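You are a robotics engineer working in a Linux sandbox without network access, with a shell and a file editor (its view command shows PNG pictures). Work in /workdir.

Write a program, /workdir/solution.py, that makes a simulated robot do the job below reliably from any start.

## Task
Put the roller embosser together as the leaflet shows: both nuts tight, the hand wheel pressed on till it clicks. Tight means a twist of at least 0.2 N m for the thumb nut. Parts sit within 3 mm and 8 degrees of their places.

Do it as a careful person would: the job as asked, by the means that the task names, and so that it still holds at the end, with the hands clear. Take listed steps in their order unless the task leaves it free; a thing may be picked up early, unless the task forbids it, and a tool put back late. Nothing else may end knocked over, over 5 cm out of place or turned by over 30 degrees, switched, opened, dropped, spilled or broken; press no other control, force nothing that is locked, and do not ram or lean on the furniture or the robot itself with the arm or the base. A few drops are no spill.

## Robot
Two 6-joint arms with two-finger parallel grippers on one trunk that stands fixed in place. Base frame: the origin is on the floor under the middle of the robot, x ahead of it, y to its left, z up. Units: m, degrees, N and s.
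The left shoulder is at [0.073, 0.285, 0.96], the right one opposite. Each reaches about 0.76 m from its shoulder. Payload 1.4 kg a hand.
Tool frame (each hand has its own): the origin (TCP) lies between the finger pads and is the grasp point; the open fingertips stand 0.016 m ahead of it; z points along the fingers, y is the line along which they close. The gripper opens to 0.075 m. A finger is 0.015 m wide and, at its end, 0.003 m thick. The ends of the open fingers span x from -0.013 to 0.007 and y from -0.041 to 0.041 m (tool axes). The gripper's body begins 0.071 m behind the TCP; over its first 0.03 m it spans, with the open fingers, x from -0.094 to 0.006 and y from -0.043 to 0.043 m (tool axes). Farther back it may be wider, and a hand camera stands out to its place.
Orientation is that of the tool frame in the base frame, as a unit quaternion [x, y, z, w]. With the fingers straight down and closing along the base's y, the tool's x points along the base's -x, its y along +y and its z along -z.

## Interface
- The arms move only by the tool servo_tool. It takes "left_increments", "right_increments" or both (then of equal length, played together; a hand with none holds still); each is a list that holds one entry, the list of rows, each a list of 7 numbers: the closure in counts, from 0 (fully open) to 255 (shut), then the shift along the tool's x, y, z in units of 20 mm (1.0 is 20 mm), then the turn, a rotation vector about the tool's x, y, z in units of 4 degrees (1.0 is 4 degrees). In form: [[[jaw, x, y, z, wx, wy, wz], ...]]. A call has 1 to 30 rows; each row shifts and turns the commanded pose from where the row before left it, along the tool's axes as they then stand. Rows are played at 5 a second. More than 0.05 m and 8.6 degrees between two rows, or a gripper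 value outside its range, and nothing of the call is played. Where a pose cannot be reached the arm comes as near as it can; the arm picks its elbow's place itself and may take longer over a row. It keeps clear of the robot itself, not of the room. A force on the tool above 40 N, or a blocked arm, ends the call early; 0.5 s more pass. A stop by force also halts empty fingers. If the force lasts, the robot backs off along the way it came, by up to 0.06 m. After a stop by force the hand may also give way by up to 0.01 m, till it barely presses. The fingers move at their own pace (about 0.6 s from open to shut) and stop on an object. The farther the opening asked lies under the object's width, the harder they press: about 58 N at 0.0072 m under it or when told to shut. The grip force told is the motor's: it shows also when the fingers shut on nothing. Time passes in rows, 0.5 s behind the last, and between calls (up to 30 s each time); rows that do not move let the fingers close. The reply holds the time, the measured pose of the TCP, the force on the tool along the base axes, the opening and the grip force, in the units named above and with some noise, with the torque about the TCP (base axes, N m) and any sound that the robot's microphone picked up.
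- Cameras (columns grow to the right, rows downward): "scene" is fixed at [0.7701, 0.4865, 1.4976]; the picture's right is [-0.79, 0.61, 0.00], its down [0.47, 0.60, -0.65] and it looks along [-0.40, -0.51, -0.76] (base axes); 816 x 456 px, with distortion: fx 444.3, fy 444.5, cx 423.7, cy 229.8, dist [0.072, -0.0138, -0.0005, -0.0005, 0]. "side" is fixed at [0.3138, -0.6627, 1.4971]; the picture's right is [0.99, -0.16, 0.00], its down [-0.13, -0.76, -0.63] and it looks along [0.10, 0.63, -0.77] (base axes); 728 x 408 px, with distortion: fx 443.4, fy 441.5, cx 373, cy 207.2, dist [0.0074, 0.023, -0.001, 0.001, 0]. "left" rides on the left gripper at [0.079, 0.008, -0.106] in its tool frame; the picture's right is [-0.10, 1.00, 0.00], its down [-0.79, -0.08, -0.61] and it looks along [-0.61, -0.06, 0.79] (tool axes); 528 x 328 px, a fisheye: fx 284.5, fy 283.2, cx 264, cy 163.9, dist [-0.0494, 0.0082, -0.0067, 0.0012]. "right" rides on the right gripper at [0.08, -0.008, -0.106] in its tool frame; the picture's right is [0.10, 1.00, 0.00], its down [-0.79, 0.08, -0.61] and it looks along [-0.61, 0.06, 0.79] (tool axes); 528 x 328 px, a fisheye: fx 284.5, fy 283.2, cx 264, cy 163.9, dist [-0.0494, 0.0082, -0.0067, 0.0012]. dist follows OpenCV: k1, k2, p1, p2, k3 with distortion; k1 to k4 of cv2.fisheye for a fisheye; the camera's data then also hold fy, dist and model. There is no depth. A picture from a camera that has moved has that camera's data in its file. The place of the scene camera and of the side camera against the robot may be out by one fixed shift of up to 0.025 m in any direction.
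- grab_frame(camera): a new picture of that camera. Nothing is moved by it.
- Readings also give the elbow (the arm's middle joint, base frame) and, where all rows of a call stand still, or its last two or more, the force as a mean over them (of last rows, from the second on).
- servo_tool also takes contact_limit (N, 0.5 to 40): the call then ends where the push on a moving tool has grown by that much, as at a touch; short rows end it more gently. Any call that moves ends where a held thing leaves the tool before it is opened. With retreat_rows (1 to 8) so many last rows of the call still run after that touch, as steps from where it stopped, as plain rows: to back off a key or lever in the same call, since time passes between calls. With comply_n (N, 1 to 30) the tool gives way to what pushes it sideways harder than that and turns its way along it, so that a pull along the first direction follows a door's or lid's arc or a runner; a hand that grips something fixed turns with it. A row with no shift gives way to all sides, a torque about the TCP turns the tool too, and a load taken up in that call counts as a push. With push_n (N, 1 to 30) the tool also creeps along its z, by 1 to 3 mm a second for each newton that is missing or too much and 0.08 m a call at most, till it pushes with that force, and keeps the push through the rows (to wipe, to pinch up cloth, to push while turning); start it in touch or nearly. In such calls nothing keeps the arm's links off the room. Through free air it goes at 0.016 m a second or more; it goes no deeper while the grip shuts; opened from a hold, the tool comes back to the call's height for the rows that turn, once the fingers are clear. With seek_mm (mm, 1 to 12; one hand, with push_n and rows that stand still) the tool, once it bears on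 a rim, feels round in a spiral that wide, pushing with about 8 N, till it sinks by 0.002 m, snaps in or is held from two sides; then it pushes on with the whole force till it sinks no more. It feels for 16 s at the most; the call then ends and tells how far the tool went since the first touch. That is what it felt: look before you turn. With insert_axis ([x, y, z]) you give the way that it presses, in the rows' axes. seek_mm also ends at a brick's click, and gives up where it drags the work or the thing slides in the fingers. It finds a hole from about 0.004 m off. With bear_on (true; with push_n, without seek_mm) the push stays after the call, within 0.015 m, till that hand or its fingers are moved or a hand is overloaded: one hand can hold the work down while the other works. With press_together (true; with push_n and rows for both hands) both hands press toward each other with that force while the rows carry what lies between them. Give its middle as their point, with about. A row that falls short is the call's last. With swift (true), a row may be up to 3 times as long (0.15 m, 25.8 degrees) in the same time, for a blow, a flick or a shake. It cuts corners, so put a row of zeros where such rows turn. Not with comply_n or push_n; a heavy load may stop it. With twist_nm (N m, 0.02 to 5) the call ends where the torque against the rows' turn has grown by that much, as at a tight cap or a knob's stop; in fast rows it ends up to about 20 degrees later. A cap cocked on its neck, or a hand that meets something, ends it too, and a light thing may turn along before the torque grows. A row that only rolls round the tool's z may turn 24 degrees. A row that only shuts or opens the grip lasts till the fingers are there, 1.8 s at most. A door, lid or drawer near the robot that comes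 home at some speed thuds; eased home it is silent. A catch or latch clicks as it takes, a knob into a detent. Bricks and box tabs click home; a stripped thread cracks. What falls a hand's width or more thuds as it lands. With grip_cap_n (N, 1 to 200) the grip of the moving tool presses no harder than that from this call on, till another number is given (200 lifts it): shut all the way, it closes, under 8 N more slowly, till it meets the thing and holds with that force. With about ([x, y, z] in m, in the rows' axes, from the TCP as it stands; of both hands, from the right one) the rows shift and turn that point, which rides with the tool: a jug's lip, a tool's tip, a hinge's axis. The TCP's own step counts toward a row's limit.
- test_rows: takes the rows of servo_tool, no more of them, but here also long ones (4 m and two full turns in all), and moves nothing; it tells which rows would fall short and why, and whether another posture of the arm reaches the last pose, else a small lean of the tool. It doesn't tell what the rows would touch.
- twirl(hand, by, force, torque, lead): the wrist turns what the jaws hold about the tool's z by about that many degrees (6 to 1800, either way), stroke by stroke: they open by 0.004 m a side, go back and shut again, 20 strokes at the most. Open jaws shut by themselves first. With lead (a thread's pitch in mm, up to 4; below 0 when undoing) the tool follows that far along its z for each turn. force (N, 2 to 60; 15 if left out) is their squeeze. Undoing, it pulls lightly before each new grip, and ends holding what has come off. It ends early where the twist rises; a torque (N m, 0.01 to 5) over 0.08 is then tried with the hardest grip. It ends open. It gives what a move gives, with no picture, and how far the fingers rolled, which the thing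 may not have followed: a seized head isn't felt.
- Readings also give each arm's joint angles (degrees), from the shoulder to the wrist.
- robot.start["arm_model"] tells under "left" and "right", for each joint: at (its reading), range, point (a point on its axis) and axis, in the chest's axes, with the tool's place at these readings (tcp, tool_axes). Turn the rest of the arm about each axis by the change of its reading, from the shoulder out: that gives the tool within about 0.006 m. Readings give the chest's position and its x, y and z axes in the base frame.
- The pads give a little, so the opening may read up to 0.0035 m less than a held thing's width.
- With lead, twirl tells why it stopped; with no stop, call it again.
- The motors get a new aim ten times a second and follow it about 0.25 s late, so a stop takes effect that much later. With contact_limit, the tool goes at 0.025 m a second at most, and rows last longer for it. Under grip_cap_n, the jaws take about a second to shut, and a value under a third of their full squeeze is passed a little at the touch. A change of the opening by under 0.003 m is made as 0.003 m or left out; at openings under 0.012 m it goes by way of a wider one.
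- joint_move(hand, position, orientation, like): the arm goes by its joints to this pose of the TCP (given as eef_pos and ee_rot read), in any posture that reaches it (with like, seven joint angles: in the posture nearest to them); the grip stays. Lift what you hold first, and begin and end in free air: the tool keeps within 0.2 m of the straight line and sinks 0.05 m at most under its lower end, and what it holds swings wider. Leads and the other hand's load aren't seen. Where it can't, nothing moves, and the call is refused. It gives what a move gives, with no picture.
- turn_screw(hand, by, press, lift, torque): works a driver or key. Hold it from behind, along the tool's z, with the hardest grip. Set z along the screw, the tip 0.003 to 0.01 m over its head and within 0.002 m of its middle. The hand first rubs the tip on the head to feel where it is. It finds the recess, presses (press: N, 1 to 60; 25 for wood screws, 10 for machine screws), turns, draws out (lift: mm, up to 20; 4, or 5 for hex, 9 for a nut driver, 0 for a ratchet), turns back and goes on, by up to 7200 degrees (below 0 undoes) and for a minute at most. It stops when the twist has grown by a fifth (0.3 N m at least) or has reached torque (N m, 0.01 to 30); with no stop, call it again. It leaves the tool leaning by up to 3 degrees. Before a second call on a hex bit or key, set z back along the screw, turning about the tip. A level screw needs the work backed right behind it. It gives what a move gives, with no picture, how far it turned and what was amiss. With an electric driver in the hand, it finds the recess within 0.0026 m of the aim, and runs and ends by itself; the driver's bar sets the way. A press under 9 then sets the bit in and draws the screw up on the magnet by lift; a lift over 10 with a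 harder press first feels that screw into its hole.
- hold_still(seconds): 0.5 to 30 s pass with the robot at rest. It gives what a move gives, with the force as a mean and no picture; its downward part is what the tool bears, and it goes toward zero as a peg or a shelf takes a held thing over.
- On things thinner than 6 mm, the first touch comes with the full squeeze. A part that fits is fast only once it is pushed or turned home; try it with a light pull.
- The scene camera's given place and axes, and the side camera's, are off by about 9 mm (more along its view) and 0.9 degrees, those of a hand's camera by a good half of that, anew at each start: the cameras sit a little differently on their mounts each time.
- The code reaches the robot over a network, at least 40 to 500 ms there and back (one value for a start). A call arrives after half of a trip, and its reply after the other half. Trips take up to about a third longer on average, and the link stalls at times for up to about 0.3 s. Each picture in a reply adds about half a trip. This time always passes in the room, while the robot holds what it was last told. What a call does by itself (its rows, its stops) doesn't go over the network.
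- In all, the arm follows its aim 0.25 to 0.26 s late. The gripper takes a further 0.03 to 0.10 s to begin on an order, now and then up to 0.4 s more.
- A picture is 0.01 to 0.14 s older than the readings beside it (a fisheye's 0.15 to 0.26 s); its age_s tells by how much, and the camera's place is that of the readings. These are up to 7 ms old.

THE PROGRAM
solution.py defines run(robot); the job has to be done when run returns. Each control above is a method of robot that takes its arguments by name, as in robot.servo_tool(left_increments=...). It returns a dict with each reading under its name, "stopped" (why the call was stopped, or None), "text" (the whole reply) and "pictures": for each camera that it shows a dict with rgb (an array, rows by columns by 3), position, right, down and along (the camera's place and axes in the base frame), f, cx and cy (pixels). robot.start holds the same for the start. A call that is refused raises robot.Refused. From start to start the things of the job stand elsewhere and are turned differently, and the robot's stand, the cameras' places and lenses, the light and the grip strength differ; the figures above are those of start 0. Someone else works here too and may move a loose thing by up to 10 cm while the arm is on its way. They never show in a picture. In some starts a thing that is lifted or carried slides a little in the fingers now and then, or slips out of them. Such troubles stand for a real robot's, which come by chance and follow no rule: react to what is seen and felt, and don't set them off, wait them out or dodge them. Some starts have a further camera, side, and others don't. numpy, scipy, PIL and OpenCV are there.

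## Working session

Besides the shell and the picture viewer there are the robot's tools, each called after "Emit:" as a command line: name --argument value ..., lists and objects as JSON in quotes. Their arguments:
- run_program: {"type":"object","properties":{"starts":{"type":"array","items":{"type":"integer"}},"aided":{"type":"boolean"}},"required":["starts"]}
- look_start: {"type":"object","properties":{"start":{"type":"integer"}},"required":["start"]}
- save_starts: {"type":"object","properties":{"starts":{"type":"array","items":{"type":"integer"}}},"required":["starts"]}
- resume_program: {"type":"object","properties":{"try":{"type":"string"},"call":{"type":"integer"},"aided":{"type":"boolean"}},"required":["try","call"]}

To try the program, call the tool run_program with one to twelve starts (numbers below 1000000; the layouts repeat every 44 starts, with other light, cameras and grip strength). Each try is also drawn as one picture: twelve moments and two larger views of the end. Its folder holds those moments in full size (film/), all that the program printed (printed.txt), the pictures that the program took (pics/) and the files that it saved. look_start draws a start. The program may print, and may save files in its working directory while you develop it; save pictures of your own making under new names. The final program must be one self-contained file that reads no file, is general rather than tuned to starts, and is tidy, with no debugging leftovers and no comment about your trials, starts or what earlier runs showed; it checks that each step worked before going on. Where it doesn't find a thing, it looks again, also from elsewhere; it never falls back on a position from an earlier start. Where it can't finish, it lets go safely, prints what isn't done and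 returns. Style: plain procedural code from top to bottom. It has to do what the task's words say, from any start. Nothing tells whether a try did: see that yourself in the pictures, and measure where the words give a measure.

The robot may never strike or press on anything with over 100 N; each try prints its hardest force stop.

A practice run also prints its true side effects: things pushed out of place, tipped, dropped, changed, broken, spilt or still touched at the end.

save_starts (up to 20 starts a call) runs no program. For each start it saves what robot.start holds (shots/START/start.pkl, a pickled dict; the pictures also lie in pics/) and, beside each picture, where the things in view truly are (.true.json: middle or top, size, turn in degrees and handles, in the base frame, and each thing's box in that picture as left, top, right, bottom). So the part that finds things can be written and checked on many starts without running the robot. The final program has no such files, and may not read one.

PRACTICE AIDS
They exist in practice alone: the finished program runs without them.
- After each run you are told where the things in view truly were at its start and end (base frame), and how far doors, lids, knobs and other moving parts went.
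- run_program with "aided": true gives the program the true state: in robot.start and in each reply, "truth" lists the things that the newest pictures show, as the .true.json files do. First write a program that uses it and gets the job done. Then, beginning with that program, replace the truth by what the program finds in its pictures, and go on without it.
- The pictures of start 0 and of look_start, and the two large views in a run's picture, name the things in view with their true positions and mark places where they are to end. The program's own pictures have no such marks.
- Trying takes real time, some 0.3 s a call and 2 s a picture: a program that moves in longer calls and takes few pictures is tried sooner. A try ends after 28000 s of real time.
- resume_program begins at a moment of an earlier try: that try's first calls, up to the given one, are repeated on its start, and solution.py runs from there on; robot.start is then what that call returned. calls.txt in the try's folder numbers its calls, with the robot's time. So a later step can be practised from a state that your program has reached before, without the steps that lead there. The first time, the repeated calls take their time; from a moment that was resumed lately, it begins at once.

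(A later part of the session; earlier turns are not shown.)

```bash
cd /workdir; wc -l src/*.py tools/*.py; cat src/a_geom.py src/c_arm.py src/d_parts.py
```

```text
   189 src/a_geom.py
   102 src/b_track.py
    93 src/c_arm.py
   102 src/d_parts.py
   188 src/e_fit.py
    93 src/f_find.py
   242 src/g_detect.py
   179 src/h_robot.py
   159 src/j_survey.py
   305 src/k_plan.py
   141 src/l_handle.py
   148 src/m_frame.py
    88 src/m_seat.py
    75 src/n_nuts.py
    37 src/p_build.py
    30 tools/cam.py
     9 tools/crop.py
    35 tools/dev.py
    41 tools/dev2.py
    10 tools/ed.py
     5 tools/lib.py
    69 tools/live.py
    58 tools/off.py
    12 tools/sheet.py
    12 tools/truth.py
  2422 total
import cv2
import numpy as np
from scipy.optimize import least_squares
from scipy.spatial import ConvexHull
from scipy.spatial.transform import Rotation

MM = 0.001
BEVEL = 0.8 * MM
X, Y, Z = np.eye(3)


# ---------------------------------------------------------------- poses (4 x 4 matrices)

def pose(rotation=None, position=(0, 0, 0)):
    result = np.eye(4)
    if rotation is not None:
        result[:3, :3] = rotation
    result[:3, 3] = position
    return result


def shift(x=0.0, y=0.0, z=0.0):
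    return pose(None, (x, y, z))


def spin(rotation_vector):
    return cv2.Rodrigues(np.asarray(rotation_vector, float))[0]


def turn(axis, degrees):
    return pose(spin(np.asarray(axis) * np.radians(degrees)))


def spin_of(rotation):
    return Rotation.from_matrix(rotation[:3, :3]).as_rotvec()


def inverse(a):
    return pose(a[:3, :3].T, -a[:3, :3].T @ a[:3, 3])


def apply(a, points):
    return np.asarray(points) @ a[:3, :3].T + a[:3, 3]


def unit(vectors):
    return vectors / np.maximum(np.linalg.norm(vectors, axis=-1, keepdims=True), 1e-12)


def nudged(a, step, pivot=None):
    """Pose a, shifted by step[:3] and turned by step[3:] about the pivot (its own origin by default)."""
    pivot = a[:3, 3] if pivot is None else pivot
    rotation = spin(step[3:6])
    return pose(rotation @ a[:3, :3], pivot + rotation @ (a[:3, 3] - pivot) + step[:3])


def gap(a, b, pivot=None):
    """The step that takes pose a to pose b, as nudged takes it."""
    pivot = a[:3, 3] if pivot is None else pivot
    change = b @ inverse(a)
    return np.r_[apply(change, pivot) - pivot, spin_of(change)]


def apart(a, b):
    """Distance (m) and angle (degrees) between two poses."""
    step = gap(a, b)
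    return np.linalg.norm(step[:3]), np.degrees(np.linalg.norm(step[3:]))


def angle_between(u, v):
    return np.degrees(np.arccos(np.clip(unit(u) @ unit(v), -1, 1)))


def heading(vector):
    return np.degrees(np.arctan2(vector[1], vector[0]))


def skew(v):
    return np.array([[0, -v[2], v[1]], [v[2], 0, -v[0]], [-v[1], v[0], 0.0]])


# ---------------------------------------------------------------- shapes made of boxes and rods

def hull_planes(corners):
    return np.unique(ConvexHull(corners).equations.round(7), axis=0)


def distance_to(pieces, points):
    """How far (at least) each point is from the nearest of the convex pieces; below 0 inside one."""
    return np.min([(points @ planes[:, :3].T + planes[:, 3]).max(-1) for planes in pieces], axis=0)


def blocked(pieces, points, eye, margin=-0.12 * MM, spared=0.0):
    """Which points have a convex piece, grown by the margin, between them and the eye and not just next to them."""
    found = np.zeros(len(points), bool)
    least = spared / np.linalg.norm(points - eye, axis=1)
    for planes in pieces:
        start = planes[:, :3] @ points.T + (planes[:, 3:] - margin)
        slope = (planes[:, :3] @ eye + planes[:, 3] - margin)[:, None] - start
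        slope[np.abs(slope) < 1e-12] = 1e-12
        where = -start / slope
        found |= np.maximum(np.where(slope < 0, where, 0).max(0), least) < np.where(slope > 0, where, 1).min(0)
    return found


def circle(axis, centre, radius, count):
    """Points on a circle round a coordinate axis, and their tangents."""
    u, v = np.eye(3)[(axis + 1) % 3], np.eye(3)[(axis + 2) % 3]
    angles = (np.arange(count)[:, None] + 0.5) * 2 * np.pi / count
    return centre + radius * (np.cos(angles) * u + np.sin(angles) * v), np.cos(angles) * v - np.sin(angles) * u


def spaced(low, high, step):
    count = max(1, int(round((high - low) / step)))
    return low + (np.arange(count) + 0.5) * (high - low) / count


def make_shape(boxes=(), rods=(), holes=(), step=1.0):
    """Boxes (x0, x1, y0, y1, z0, z1), rods (axis, start, length, radius), holes (axis, centre, radius), in mm."""
    boxes = [np.sort(np.reshape(box, (3, 2)) * MM, axis=1) for box in boxes]
    rods = [(axis, np.array(start) * MM, length * MM, radius * MM) for axis, start, length, radius in rods]
    step *= MM
    corners = [np.stack(np.meshgrid(*box), -1).reshape(-1, 3) for box in boxes]
    corners += [np.vstack([circle(axis, start + end * np.eye(3)[axis], radius, 16 + int(radius / MM))[0] for end in (0, length)])
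                for axis, start, length, radius in rods]
    pieces = [hull_planes(c) for c in corners]
    points, tangents, asides, skin, normals = [], [], [], [], []
    for box in boxes:
        for axis in range(3):
            u, v = (axis + 1) % 3, (axis + 2) % 3
            for a in box[u]:
                for b in box[v]:
                    line = np.zeros((len(spaced(*box[axis], step)), 3))
                    line[:, axis], line[:, u], line[:, v] = spaced(*box[axis], step), a, b
                    points.append(line)
                    tangents.append(np.eye(3)[[axis] * len(line)])
                    asides.append(np.eye(3)[[u] * len(line)])
            for side, outward in zip(box[axis], (-1, 1)):
                grid = np.stack(np.meshgrid(spaced(*box[u], 2 * step), spaced(*box[v], 2 * step)), -1).reshape(-1, 2)
                face = np.full((len(grid), 3), side)
                face[:, [u, v]] = grid
                skin.append(face)
                normals.append(outward * np.eye(3)[[axis] * len(face)])
    for axis, start, length, radius in rods:
        along = np.eye(3)[axis]
        for end, outward in ((0, -1), (length, 1)):
            ring, tangent = circle(axis, start + end * along, radius, max(12, int(6.3 * radius / step)))
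            points.append(ring)
            tangents.append(tangent)
            asides.append(np.tile(along, (len(ring), 1)))
            for share in (0.5, 0.8):
                skin.append(circle(axis, start + end * along, share * radius, max(6, int(2 * radius / step)))[0])
                normals.append(np.tile(outward * along, (len(skin[-1]), 1)))
        for place in spaced(0, length, 2 * step):
            ring, tangent = circle(axis, start + place * along, radius, max(8, int(3 * radius / step)))
            skin.append(ring)
            normals.append(np.cross(tangent, along))
    points, tangents, asides = np.vstack(points), np.vstack(tangents), np.vstack(asides)
    across = np.cross(tangents, asides)
    quarters = np.array([a * asides + b * across for a in (-1, 1) for b in (-1, 1)])
    filled = np.array([distance_to(pieces, points + 0.25 * MM * quarter) < 0 for quarter in quarters])
    outward = -(quarters * filled[:, :, None]).sum(0) * (filled.sum(0) == 1)[:, None]
    points, tangents, outward = [values[filled.sum(0) % 2 == 1] for values in (points, tangents, outward)]
    for axis, centre, radius in holes:
        ring, tangent = circle(axis, np.array(centre) * MM, radius * MM, 20)
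        points, tangents, outward = np.vstack([points, ring]), np.vstack([tangents, tangent]), np.vstack([outward, 0 * ring])
    skin, normals = np.vstack(skin), np.vstack(normals)
    bare = distance_to(pieces, skin + 0.3 * MM * normals) > 0
    return {"pieces": pieces, "points": points, "tangents": tangents, "outward": outward, "rods": rods, "step": step,
            "corners": np.vstack(corners), "radius": np.linalg.norm(np.vstack(corners), axis=1).max(), "skin": skin[bare], "normals": normals[bare]}


def outline(shape, eye):
    """Points and tangents on those edges of a shape that are seen from the eye (all in the shape's frame)."""
    points, tangents = [shape["points"]], [shape["tangents"]]
    for axis, start, length, radius in shape["rods"]:
        along = np.eye(3)[axis]
        toward = (eye - start) * (1 - along)
        sine = min(radius / max(np.linalg.norm(toward), 1e-9), 1.0)
        for side in (-1, 1):
            offset = radius * (sine * unit(toward) + side * np.sqrt(1 - sine ** 2) * np.cross(along, unit(toward)))
            points.append(start + offset + spaced(0, length, shape["step"])[:, None] * along)
            tangents.append(np.tile(along, (len(points[-1]), 1)))
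    points, tangents = np.vstack(points), np.vstack(tangents)
    seen = ~blocked(shape["pieces"], points, eye)
    sideways = unit(np.cross(shape["tangents"], eye - shape["points"]))
    reach = (sideways * shape["outward"]).sum(1, keepdims=True)
    points[:len(reach)] -= BEVEL * sideways * np.sign(reach) * np.maximum(np.abs(reach) - 1, 0.29 * np.abs(reach))
    return points[seen], tangents[seen]


# ---------------------------------------------------------------- the arms' kinematics

DOWN = np.diag([-1.0, 1.0, -1.0])
SHOULDER_OUT, UPPER_ARM, WRIST = 0.020, 0.264, 0.074
FOREARM, FOREARM_KINK = np.hypot(0.245, 0.060), np.arctan2(0.060, 0.245)
HAND = np.array([0.044, 0.0, 0.1663])
# Joints: swing, shoulder, elbow, wrist pitch, wrist yaw, roll.
JOINT_LOW = np.radians([-110, -40, 36, -84, -80, -114])
JOINT_HIGH = np.radians([110, 110, 168, 84, 80, 114])
# An arm's error: offsets of the six joints, sag of shoulder, elbow and wrist, shift and tilt of its base.
USUAL_ERROR = np.r_[np.zeros(6), np.radians([0.5, 0, 1.2]), np.zeros(3), np.radians([0, -0.8])]
ERROR_SPREAD = np.r_[np.radians([0.6, 0.7, 0.8, 3.5, 2, 3, 0.5, 1.2, 0.8]), 0.03, 0.01, 0.01, np.radians([0.3, 0.5])]


def tool_at(arm, joints):
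    """Tool poses for joint angles (one set or an array of sets)."""
    swing, shoulder, elbow, pitch, yaw, roll = np.moveaxis(np.asarray(joints, float), -1, 0)
    fore, link = shoulder + elbow - FOREARM_KINK, shoulder + elbow + pitch
    out = SHOULDER_OUT + UPPER_ARM * np.sin(shoulder) + FOREARM * np.sin(fore) + WRIST * np.sin(link)
    up = UPPER_ARM * np.cos(shoulder) + FOREARM * np.cos(fore) + WRIST * np.cos(link)
    rotation = (Rotation.from_euler("ZYX", np.stack([swing, link - np.pi, yaw], -1))
                * Rotation.from_rotvec(-roll[..., None] * Z)).as_matrix() @ DOWN
    tools = np.zeros(np.shape(swing) + (4, 4))
    tools[..., :3, :3], tools[..., 3, 3] = rotation, 1
    tools[..., :3, 3] = arm["shoulder"] + np.stack([out * np.cos(swing), out * np.sin(swing), up], -1) + rotation @ HAND
    return tools


def joints_at(arm, tools):
    """Joint angles for tool poses; for a pose beyond the reach the elbow's angle goes on falling."""
    rotation = tools[..., :3, :3] @ DOWN
    x, y, up = np.moveaxis(tools[..., :3, 3] - tools[..., :3, :3] @ HAND - arm["shoulder"], -1, 0)
    swing = np.arctan2(y, x)
    cosine, sine = np.cos(swing)[..., None], np.sin(swing)[..., None]
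    ahead = cosine * rotation[..., 0, :] + sine * rotation[..., 1, :]
    aside = cosine * rotation[..., 1, :] - sine * rotation[..., 0, :]
    link = np.pi + np.arctan2(ahead[..., 2], rotation[..., 2, 2])
    out, up = np.hypot(x, y) - SHOULDER_OUT - WRIST * np.sin(link), up - WRIST * np.cos(link)
    stretch = (out ** 2 + up ** 2 - UPPER_ARM ** 2 - FOREARM ** 2) / (2 * UPPER_ARM * FOREARM)
    bend = np.arccos(np.clip(stretch, -1, 1))
    shoulder = np.arctan2(out, up) - np.arctan2(FOREARM * np.sin(bend), UPPER_ARM + FOREARM * np.cos(bend))
    elbow = bend + FOREARM_KINK
    return np.stack([swing, shoulder, elbow - 3 * np.maximum(stretch - 1, 0), link - shoulder - elbow,
                     -np.arcsin(np.clip(aside[..., 2], -1, 1)), -np.arctan2(aside[..., 0], aside[..., 1])], -1)


def joint_errors(error, joints):
    """What the readings of the joints miss: a fixed offset each, and sag under the arm's weight."""
    upper, fore, link = np.moveaxis(np.sin(np.cumsum(joints[..., 1:4], -1) - [0, FOREARM_KINK, 0]), -1, 0)
    sag = np.stack([upper + 0.6 * fore + 0.4 * link - 0.9, fore + 0.6 * link - 0.9, link - 0.3], -1) * error[6:9]
    return error[:6] + sag @ np.eye(6)[1:4]


def base_error(arm, error):
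    return nudged(np.eye(4), np.r_[error[9:14], 0], arm["shoulder"])


def true_tool(arm, read, error=None):
    """Where the tool is when it reads so."""
    error = arm["error"] if error is None else error
    joints = joints_at(arm, read)
    return base_error(arm, error) @ tool_at(arm, joints + joint_errors(error, joints))


def read_joints(arm, tools):
    """The joint readings at which the tool truly has these poses."""
    joints = joints_at(arm, inverse(base_error(arm, arm["error"])) @ tools)
    return joints - joint_errors(arm["error"], joints - arm["error"][:6])


def joint_room(arm, tools):
    """How far (degrees) the joint nearest to its end is from it, both as read and in truth."""
    both = np.stack([read_joints(arm, tools), joints_at(arm, tools)])
    return np.degrees(np.minimum(both - JOINT_LOW, JOINT_HIGH - both).min((0, -1)))


def tip_error(arm, error):
    read = tool_at(arm, np.radians([-120 * arm["shoulder"][1] / 3, 25, 90, 60, 0, 0]))
    return (true_tool(arm, read, error) - read)[:3, 3]


def usual_error(arm, wrist_offsets=(0, 0, 0)):
    error = USUAL_ERROR + np.r_[0, 0, 0, wrist_offsets, np.zeros(8)]
    error[9:12] = -tip_error(arm, error)
    return error


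def first_error_weights(arm):
    """The errors are small, and they nearly cancel at the fingertips in the middle of the work space."""
    slopes = np.transpose([tip_error(arm, step) for step in np.eye(14) * 1e-4]) * 1e4
    return np.diag(ERROR_SPREAD ** -2.0) + slopes.T @ slopes / (4 * MM) ** 2


# ---------------------------------------------------------------- the parts of the kit and the gripper (mm)

AXIS_Y, SLOT_X, STUD_Y, SILL, POST_TOP, STUD_TOP, PIN_TOP = 17.5, 80.0, 21.0, 24.0, 95.0, 111.0, 102.0
FEED_X, FEED_Y, FEED_TOP, FEED_PIN_TOP = 58.0, -34.5, 46.0, 54.0
ROLLERS, COLLAR = ("rubber", "flower"), 7 * MM
MAT_HALF, MAT_RIM, MAT_THICKNESS = np.array([150.0, 380.0]), 6.0, 9.0


def frame_shape():
    """The origin is under the middle of the base; x runs toward the hand wheel, y away from the feed plate."""
    boxes, rods = [(-94, 94, -62.5, 62.5, 0, 11)], []
    for s in (-1, 1):
        boxes.append((s * 74, s * 86, AXIS_Y - 11.5, AXIS_Y + 11.5, 11, SILL))
        boxes.append((s * 52.25, s * 63.75, FEED_Y - 11, FEED_Y + 11, 11, FEED_TOP))
        rods.append((2, (s * FEED_X, FEED_Y, FEED_TOP), FEED_PIN_TOP - FEED_TOP, 2))
        for t in (-1, 1):
            boxes.append((s * 74, s * 86, AXIS_Y + t * 11.5, AXIS_Y + t * 30, 11, POST_TOP))
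            top, radius = (STUD_TOP, 2.8) if s == t else (PIN_TOP, 2.4)
            rods.append((2, (s * SLOT_X, AXIS_Y + t * STUD_Y, POST_TOP), top - POST_TOP, radius))
    return make_shape(boxes, rods, step=2)


def slider_shape(height, upper_groove, lower_groove):
    boxes = [(-9.5, 9.5, -5.5, 5.5, lower_groove - height / 2, height / 2 - upper_groove)]
    for t in (-1, 1):
        boxes.append((-9.5, 9.5, t * 5.5, t * 11, -height / 2, height / 2))
        boxes += [(s * 6.5, s * 9.5, t * 11, t * 16, -height / 2, height / 2) for s in (-1, 1)]
    return make_shape(boxes)


def roller_shape(with_stub):
    rods = [(0, (-92, 0, 0), 189 if with_stub else 184, 4.9), (0, (-49.5, 0, 0), 99, 15),
            (0, (-70, 0, 0), 4.5, 7), (0, (65.5, 0, 0), 4.5, 7)]
    return make_shape([], rods + [(0, (97, 0, 0), 14, 3.8)] * with_stub, step=1.5)


SHAPES = {
    "frame": frame_shape(),
    "half": slider_shape(14, 5, 0),
    "double": slider_shape(30, 5, 5),
    "pad": slider_shape(12, 0, 0),
    "rubber": roller_shape(True),
    "flower": roller_shape(False),
    "bridge": make_shape([(-68, 68, -12, 12, -3, 3), (68, 92, -30, 30, -3, 3), (-68, -92, -30, 30, -3, 3)], [],
                         [(2, (s * SLOT_X, t * STUD_Y, z), 3.2) for s in (-1, 1) for t in (-1, 1) for z in (-3, 3)], 1.5),
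    "feed": make_shape([(-66, 66, -22, 22, -5.5, -1.5), (47, 50, -22, 22, -1.5, 5.5), (-47, -50, -22, 22, -1.5, 5.5)], [],
                       [(2, (s * FEED_X, 0, z), 2.7) for s in (-1, 1) for z in (-5.5, -1.5)], 1.5),
    "nut": make_shape([], [(2, (0, 0, -5), 10, 13)], [(2, (0, 0, z), 2.8) for z in (-5, 5)]),
    "wheel": make_shape([], [(0, (-7, 0, 0), 14, 24)], [(0, (x, 0, 0), 4) for x in (-7, 7)]),
    "mat": make_shape([np.r_[np.outer(MAT_HALF - MAT_RIM, (-1, 1)).ravel(), -0.6, 0]], step=5),
    "ground": make_shape([(-900, 900, -900, 900, -99, -MAT_THICKNESS), np.r_[np.outer(MAT_HALF, (-1, 1)).ravel(), -99, 0]], step=300),
    "rests": make_shape([(50, 112, y - 5, y + 5, 0, 8) for y in (180, 320)] + [(84, 128, y - 5, y + 5, 0, 8) for y in (-320, -220)]
                        + [(x - 3, x + 3, 215, 285, 0, 5) for x in (-111, -77, -32, 2)]
                        + [(x - 3, x + 3, -205, -175, 0, 8) for x in (6, 46)], step=3),
    "stand": make_shape([(-100, 163, -450, 450, 835, 863)], step=12),
    "leaflet": make_shape([(0, 310, -380, 140, -100, 0)], step=15),
}
LEAFLET_ON_MAT = shift(168 * MM, 0, -MAT_THICKNESS * MM) @ turn(Y, -63)
COUNTS = {"frame": 1, "bridge": 1, "rubber": 1, "flower": 1, "feed": 1, "wheel": 1, "pad": 2, "half": 4, "double": 2, "nut": 2}

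# Cross sections of a finger: z, the x of its back edge, its thickness. Its front lies at x = 6.
FINGER = np.array([(16, -4.7, 2.6), (8, -13.2, 4.2), (-12, -29.8, 8.0), (-26, -45, 14.0), (-42, -94, 20.7), (-57, -94, 23)])
FINGER_CORNERS = [np.array([(x, y, z) for z, back, thickness in pair for x in (6, back) for y in (0, thickness)]) * MM
                  for pair in (FINGER[[0, 1, 2]], FINGER[[2, 3]], FINGER[[3, 4, 5]])]
FINGER_PIECES = [hull_planes(corners) for corners in FINGER_CORNERS]
GRIPPER_BODY = make_shape([(-96, 8, -48, 48, -100, -56), (-74, -14, -30, 30, -200, -100),
                           (-14, 70, -12, 12, -114, -100), (66, 98, -22, 22, -124, -92)], step=20)


def finger_ridges():
    """Points along the four long edges of a finger and across its tip."""
    z = np.r_[16:-12:-2, -12:-58:-3]
    back, thickness = [np.interp(-z, -FINGER[:, 0], FINGER[:, k]) for k in (1, 2)]
    ridges = [np.c_[x, y, z] for x in (np.full(len(z), 6), back) for y in (np.zeros(len(z)), thickness)]
    return np.vstack(ridges + [[(x, y, 16) for x in (-2, 0.6, 3.3) for y in (0, 2.6)]]) * MM


FINGER_RIDGES = finger_ridges()


def gripper_shape(opening):
    """Convex pieces and edge points of the gripper in the tool's frame."""
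    moved = [planes - np.outer(planes[:, 1], (0, 0, 0, opening / 2)) for planes in FINGER_PIECES]
    points = FINGER_RIDGES + opening / 2 * Y
    return {"pieces": moved + [planes * (1, -1, 1, 1) for planes in moved] + GRIPPER_BODY["pieces"],
            "points": np.vstack([points, points * (1, -1, 1), GRIPPER_BODY["points"], GRIPPER_BODY["corners"]])}


def finger_edges(opening):
    """Points and tangents on the outline that the fingers show to their own camera."""
    outer = np.array([(6, 0, 16), (6, 2.6, 16), (6, 8.0, -12), (6, 19.8, -40)])
    inner = np.array([(-4.7, 0, 16), (-13.2, 0, 8), (-26.5, 0.4, -8), (-36, 0.9, -20)])
    points, tangents = [], []
    for line in (outer, inner) if opening > 0.03 else (outer,):
        for a, b in zip(line[:-1], line[1:]):
            places = spaced(0, np.linalg.norm(b - a), 0.8)
            points.append((a + places[:, None] * unit(b - a)) * MM + opening / 2 * Y)
            tangents.append(np.tile(unit(b - a), (len(places), 1)))
    points, tangents = np.vstack(points), np.vstack(tangents)
    return np.vstack([points, points * (1, -1, 1)]), np.vstack([tangents, tangents * (1, -1, 1)])
```

```bash
cd /workdir; cat src/h_robot.py src/j_survey.py
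```

```text
# ---------------------------------------------------------------- moving the arms

def take_in(cell, reply):
    """Notes the readings of a reply. Returns whether the call ran to its end."""
    cell["reply"] = reply
    for arm in cell["arms"]:
        hand = arm["hand"]
        arm["read"] = pose(Rotation.from_quat(reply[hand + "_ee_rot"]).as_matrix(), reply[hand + "_eef_pos"])
        arm["opening"] = reply[hand + "_grip_width"]
        if arm["held"]:
            arm["held"]["pose"] = tool_now(arm) @ arm["in hand"]
    return not reply.get("stopped")


def tool_now(arm):
    """Where the tool truly is: by the arm's error, and by what the newest picture showed beyond that."""
    return nudged(true_tool(arm, arm["read"]), arm["beyond"])


def reading_for(arm, tool):
    return tool_at(arm, read_joints(arm, nudged(tool, -arm["beyond"])))


def rows_through(arm, readings):
    steps = [inverse(a) @ b for a, b in zip([arm["aim"]] + readings, readings)]
    jaw = float(np.clip(255 * (1 - arm["asked"] / 0.075), 0, 255))
    return [[jaw] + (step[:3, 3] / 0.02).tolist() + (np.degrees(spin_of(step)) / 4).tolist() for step in steps]


def play(cell, paths, **options):
    """Commands arms through lists of poses, given as they are to read. Returns whether it ran to the end."""
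    count = max(len(readings) for _, readings in paths)
    paths = [(arm, list(readings) + [readings[-1]] * (count - len(readings))) for arm, readings in paths]
    for first in range(0, count, 30):
        rows = {arm["hand"] + "_increments": [rows_through(arm, readings[first:first + 30])] for arm, readings in paths}
        finished = take_in(cell, cell["robot"].servo_tool(**rows, **options))
        for arm, readings in paths:
            arm["aim"] = readings[first:first + 30][-1] if finished else arm["read"]
        if not finished:
            return False
    return True


def line(start, end, speed=0.1):
    """Poses a row apart on the straight way, at about that speed (m/s)."""
    distance, angle = apart(start, end)
    count = int(max(distance / (0.2 * speed), angle / 6)) + 1
    return [nudged(start, gap(start, end) * (k + 1) / count) for k in range(count)]


def move(cell, arm, tool, speed=0.1, rest=0, **options):
    readings = line(arm["aim"], reading_for(arm, tool), speed)
    return play(cell, [(arm, readings + readings[-1:] * rest)], **options)


def set_opening(cell, arm, opening, **options):
    arm["asked"] = opening
    return play(cell, [(arm, [arm["aim"]])], **options)


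def take_view(cell, arm):
    reply = cell["robot"].grab_frame(camera=arm["hand"])
    return make_view(arm, reply["pictures"][arm["hand"]], arm["opening"])


def make_cell(robot):
    """The robot with its arms, the parts of the kit as far as they are known, and the fixed surroundings."""
    arms = [{"hand": hand, "held": None, "beyond": np.zeros(6)} for hand in ("left", "right")]
    cell = {"robot": robot, "arms": arms, "things": [], "grasps": {}}
    take_in(cell, robot.start)
    for arm in arms:
        swing_axis = robot.start["arm_model"][arm["hand"]]["point"][0]
        arm["shoulder"] = np.array([swing_axis[0], swing_axis[1], 0]) + robot.start["chest position"][2] * Z
        arm["error"], arm["error weights"] = usual_error(arm), first_error_weights(arm)
        arm["given mount"] = arm["mount"] = inverse(arm["read"]) @ given_pose(robot.start["pictures"][arm["hand"]])
        arm["aim"], arm["asked"] = arm["read"], arm["opening"]
    return cell


def through_joints(arm, waypoints):
    """Poses a row apart while the joints go through these sets of readings, slowly at both ends."""
    waypoints = np.vstack([joints_at(arm, arm["aim"]), waypoints])
    places = np.linspace(0, len(waypoints) - 1, 4 * len(waypoints) + 5)
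    fine = np.transpose([np.interp(places, np.arange(len(waypoints)), joint) for joint in waypoints.T])
    tools = tool_at(arm, fine)
    rows = np.cumsum([0] + [max(distance / 0.044, angle / 7.6, 1e-6) for distance, angle in map(apart, tools[:-1], tools[1:])])
    paces = np.ones(int(rows[-1] + 2.2))
    paces[0] = paces[-1] = 0.4
    marks = np.cumsum(paces) / paces.sum() * rows[-1]
    return list(tool_at(arm, np.transpose([np.interp(marks, rows, joint) for joint in fine.T])))


def needed_lift(cell, arm, tool):
    """By how much the tool has to be raised for it, and what it holds, to pass safely over everything near it."""
    points = gripper_shape(arm["asked"])["points"][::3]
    if arm["held"]:
        points = np.vstack([points, apply(arm["in hand"], arm["held"]["shape"]["points"][::8])])
    points = apply(tool, points)
    on_mat = apply(inverse(cell["mat"]["pose"]), points)
    floor = np.full(len(points), 0.035 if cell["things"] else 0.125)
    before_leaflet = (on_mat[:, 1] > -0.40) & (on_mat[:, 1] < 0.17)
    floor = np.maximum(floor, before_leaflet * np.minimum(2 * (on_mat[:, 0] - 0.158), 0.28))
    floor = np.maximum(floor, (points[:, 0] < 0.172) * (0.88 - cell["mat"]["pose"][2, 3]))
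    for thing in cell["things"]:
        if thing is not arm["held"]:
            corners = thing["shape"]["corners"]
            local = apply(inverse(thing["pose"]), points * (1, 1, 0) + thing["pose"][2, 3] * Z)
            near = np.linalg.norm(local - np.clip(local, corners.min(0), corners.max(0)), axis=1) < 0.035
            floor = np.maximum(floor, near * (apply(thing["pose"], corners)[:, 2].max() - cell["mat"]["pose"][2, 3] + 0.014))
    return max((floor - on_mat[:, 2]).max(), 0.0)


def way_to(cell, arm, tool):
    """Poses a row apart: up as far as needed, over whatever lies between, and down to the tool pose."""
    start, end = joints_at(arm, tool_now(arm)), joints_at(arm, tool)
    tools = tool_at(arm, np.linspace(start, end, int(np.degrees(np.abs(end - start).max()) / 3.5) + 3))
    lifts = np.array([needed_lift(cell, arm, one) for one in tools])
    steps = np.abs(np.subtract.outer(np.arange(len(lifts)), np.arange(len(lifts))))
    lifts = (lifts - 0.012 * np.maximum(steps - 1, 0)).max(1)
    raised = [shift(z=lift) @ tools[0] for lift in np.arange(0.015, lifts[0], 0.015)]
    raised += [shift(z=lift) @ one for lift, one in zip(lifts, tools)]
    raised += [shift(z=lift) @ tool for lift in np.arange(0, lifts[-1] + 1e-6, 0.015)[::-1]]
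    return through_joints(arm, within_limits(arm, np.array(raised)))


def within_limits(arm, tools):
    """The joint readings for these poses; a pose beyond the wrist's range is tipped about the fingertips."""
    highest = JOINT_HIGH[3] - max(joint_errors(arm["error"], np.radians([0, 30, 70, 80, 0, 0]))[3], 0) + np.radians(1)
    for _ in range(6):
        joints = read_joints(arm, tools)
        tips = np.maximum(joints[:, 3] - highest, 0) + np.maximum(JOINT_LOW[2] - np.radians(2) - joints[:, 2], 0) / 2
        tools = np.array([nudged(one, np.r_[0, 0, 0, 0.6 * tip * np.sin(swing), -0.6 * tip * np.cos(swing), 0], apply(one, 0.016 * Z))
                          for one, tip, swing in zip(tools, np.minimum(tips, 0.3), joints[:, 0])])
    return np.clip(read_joints(arm, tools), JOINT_LOW - np.radians(3), JOINT_HIGH + np.radians(3))


def travel(cell, arm, tool, rest=1):
    """Takes the tool to a pose over whatever lies between. Returns whether it got there."""
    for _ in range(3):
        readings = way_to(cell, arm, tool)
        arm["beyond"] = np.zeros(6)
        finished = play(cell, [(arm, readings + readings[-1:] * rest)])
        distance, angle = apart(arm["aim"], arm["read"])
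        if finished and distance < 0.02 and angle < 6:
            return True
        arm["aim"] = arm["read"]
    return False


def park_joints(arm):
    return np.radians([20 * np.sign(arm["shoulder"][1]), 0, 95, 76, 0, 0])


def park(cell, arm):
    tool = true_tool(arm, tool_at(arm, park_joints(arm)))
    if apart(tool_now(arm), tool)[0] > 0.02:
        travel(cell, arm, tool, 0)


def other_arm(cell, arm):
    return cell["arms"][arm is cell["arms"][0]]


def viewpoint(cell, arm, spot, distance, aside=0):
    """A tool pose from which the hand's camera sees the spot above the fingers, and what that pose costs."""
    ray = arm["mount"][:3, :3] @ unit(np.array([0, -0.3, 1]))
    headings, tilts = [grid.ravel() for grid in np.meshgrid(np.arange(-90, 91, 15), np.arange(-10, 51, 5))]
    rotations = Rotation.from_euler("ZY", np.c_[headings + heading(spot - arm["shoulder"]), -tilts], degrees=True).as_matrix() @ DOWN
    tools = np.array([pose(rotation, spot - rotation @ (arm["mount"][:3, 3] + distance * ray)) for rotation in rotations])
    costs = np.abs(tilts + 10) + 0.4 * np.abs(headings - aside) + 30 * np.maximum(2 - joint_room(arm, tools), 0)
    costs += 3000 * np.maximum(0.16 - np.hypot(*(tools[:, :2, 3] - arm["shoulder"][:2]).T), 0)
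    eyes = tools[:, :3, :3] @ arm["mount"][:3, 3] + tools[:, :3, 3]
    costs += 60 * blocked(STAND["shape"]["pieces"], eyes, spot - 0.05 * X)
    best = np.argsort(costs)[:12]
    lifts = np.array([needed_lift(cell, arm, tools[k]) for k in best])
    choice = np.argmin(costs[best] + 500 * lifts)
    return shift(z=lifts[choice]) @ tools[best[choice]], costs[best[choice]]


# ---------------------------------------------------------------- surveying the table

NEARLY_SHUT = 0.014
SURVEY_SPOTS = {"left": [(-50, 270), (140, 330), (80, 60), (-110, 60)],
                "right": [(-110, -80), (60, -170), (-70, -270), (150, -400), (20, -440), (-120, -430)]}


class Trouble(Exception):
    """A step did not work; the message says which."""


def first_views(cell):
    """The pictures of the start and one from each arm's resting place. They tell how the cameras sit and where the mat is."""
    views = [make_view(arm, cell["robot"].start["pictures"][arm["hand"]], arm["opening"]) for arm in cell["arms"]]
    ways = []
    for arm in cell["arms"]:
        arm["asked"] = NEARLY_SHUT
        way = through_joints(arm, park_joints(arm))
        ways.append((arm, way + way[-1:]))
    play(cell, ways)
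    return views + [take_view(cell, arm) for arm in cell["arms"]]


def view_of(cell, arm, spot, distance, aside=0):
    park(cell, other_arm(cell, arm))
    if not arm["held"]:
        arm["asked"] = NEARLY_SHUT
    travel(cell, arm, viewpoint(cell, arm, spot, distance, aside)[0])
    return take_view(cell, arm)


def tour(cell, arm, aside=0):
    return [view_of(cell, arm, apply(cell["mat"]["pose"], (x * MM, y * MM, 0)), 0.29, aside) for x, y in SURVEY_SPOTS[arm["hand"]]]


def best_viewer(cell, spot):
    return min((arm for arm in cell["arms"] if not arm["held"]), key=lambda arm: np.linalg.norm(spot - arm["shoulder"]))


def align(cell, view, doubted=None):
    """Fits a view's camera to the mat and to the parts that lie where they are known to."""
    known = [dict(thing, spread=spread_of(0.7 * MM, 0.5)) for thing in [cell["mat"]] + cell["things"]
             if thing is not doubted and not (thing["seat"] and doubted is cell["frame"])]
    known = [thing for thing in known if np.linalg.norm(thing["pose"][:3, 3] - view["camera"][:3, 3]) < 0.25 + thing["shape"]["radius"]]
    search_camera(view, known, known, spread_of(2 * MM, 0.5))
    adjust([view], known, (3, 3, 2), known, CAMERA_SPREAD)
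    view["arm"]["beyond"] = gap(true_tool(view["arm"], view["read"]), view["camera"] @ inverse(view["arm"]["mount"]))


def prepare(cell, view):
    align(cell, view)
    study_colours(cell, view)
    return view


def missing(cell, kind):
    return COUNTS[kind] - sum(thing["kind"] == kind for thing in cell["things"])


def accept(cell, views, thing):
    """Adds a part to those known, if it is borne out and in no other's place."""
    if not thing or thing["seen"] < 60 or thing["support"] < LEAST_SUPPORT[thing["kind"]] or thing["colour"] < -0.55:
        return False
    if any(overlap(thing, other) for other in cell["things"]):
        return False
    if thing["kind"] in ("flower", "wheel") and thing["pose"][:3, 0] @ cell["mat"]["pose"][:3, 1] > 0:
        thing["pose"] = thing["pose"] @ turn(Z, 180)
    cell["things"].append(thing)
    for view in views:
        cover(view, thing["shape"]["pieces"], thing["pose"], thing["shape"]["radius"])
    return True


def find_parts(cell, views, kind, closer_looks=0):
    """Finds the missing parts of a kind in the views, taking so many closer views of places that are in doubt."""
    images = [evidence(view, kind) for view in views]
    for place, turns in likely_places(cell, views, images, kind, 2 * missing(cell, kind) + 3):
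        taken = any(distance_to(thing["shape"]["pieces"], apply(inverse(thing["pose"]), place + 0.01 * Z)[None])[0] < 0.006 for thing in cell["things"])
        if missing(cell, kind) and not taken:
            if closer_looks:
                distance = 0.19 if SHAPES[kind]["radius"] < 0.04 else 0.25
                views.append(prepare(cell, view_of(cell, best_viewer(cell, place), place, distance, 30)))
                images.append(evidence(views[-1], kind))
                closer_looks -= 1
            accept(cell, views, fit_at(cell, views, images, kind, place, turns, cell["things"], 0.02 if kind == "double" else 0.008))


def fit_together(cell, views):
    """Fits the mat, the parts, the cameras and the arms' errors to each other."""
    mat, things = cell["mat"], cell["things"]
    mat["spread"] = spread_of(4 * MM, (0.001, 0.001, 2))
    for thing in things:
        level = np.abs(thing["pose"][2, :3]).max() > np.cos(np.radians(0.5)) and thing["kind"] != "bridge"
        thing["spread"] = spread_of(4 * MM, (0.1, 0.1, 4) if level else 4)
    for arm in cell["arms"]:
        arm["error"] = usual_error(arm)
    adjust(views, [mat] + things, (4, 4, 3, 2, 2, 2), things, CAMERA_SPREAD, cell["arms"])
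    cell["ground"], cell["rests"] = make_thing("ground", mat["pose"]), make_thing("rests", mat["pose"])
    cell["leaflet"] = make_thing("leaflet", mat["pose"] @ LEAFLET_ON_MAT)


def study_views(cell, views):
    for arm in cell["arms"]:
        find_white(arm, [view for view in views if view["arm"] is arm])
    cell["mat"] = find_mat(views)
    align_with_mat(views, cell["mat"], cell["arms"])
    fit_together(cell, views)
    for view in views:
        study_colours(cell, view)
    for kind in COUNTS:
        find_parts(cell, views, kind)
        if kind in ("frame", "feed"):
            for view in views:
                search_camera(view, [cell["mat"]] + cell["things"], cell["things"], spread_of(4 * MM, 1.2))
            fit_together(cell, views)
    fit_together(cell, views)
    for arm in cell["arms"]:
        arm["error weights"] = 0.5 * (arm["fit weights"] + arm["error weights"])


def survey(cell):
    """Finds the mat and the parts, and learns by how much each arm's readings are out."""
    views = first_views(cell)
    for arm in cell["arms"]:
        own = [view for view in views if view["arm"] is arm]
        find_mount(arm, own)
        find_white(arm, own)
    cell["mat"] = find_mat(views)
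    if not cell["mat"]:
        raise Trouble("the mat with the kit was not found")
    for arm in cell["arms"]:
        views += tour(cell, arm)
    study_views(cell, views)
    for kind in COUNTS:
        if missing(cell, kind):
            find_parts(cell, views, kind, 3)
    if missing(cell, "frame"):
        search(cell, "frame")
    if missing(cell, "frame"):
        raise Trouble("the frame was not found")
    cell["frame"] = next(thing for thing in cell["things"] if thing["kind"] == "frame")


def search(cell, kind, near=None):
    """Looks for a missing part: round the place where it was, then over the whole table, each time from other sides."""
    for aside in (0, 40, -40):
        views = []
        if near is not None:
            views += [prepare(cell, view_of(cell, best_viewer(cell, near), near + offset * Y, 0.3, aside)) for offset in (0.04, -0.04)]
            find_parts(cell, views, kind, 0)
        if missing(cell, kind):
            views += [prepare(cell, view) for arm in cell["arms"] if not arm["held"] for view in tour(cell, arm, aside)]
            find_parts(cell, views, kind, 0)
        if missing(cell, kind):
            find_parts(cell, views, kind, 4)
        if not missing(cell, kind):
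            return
```

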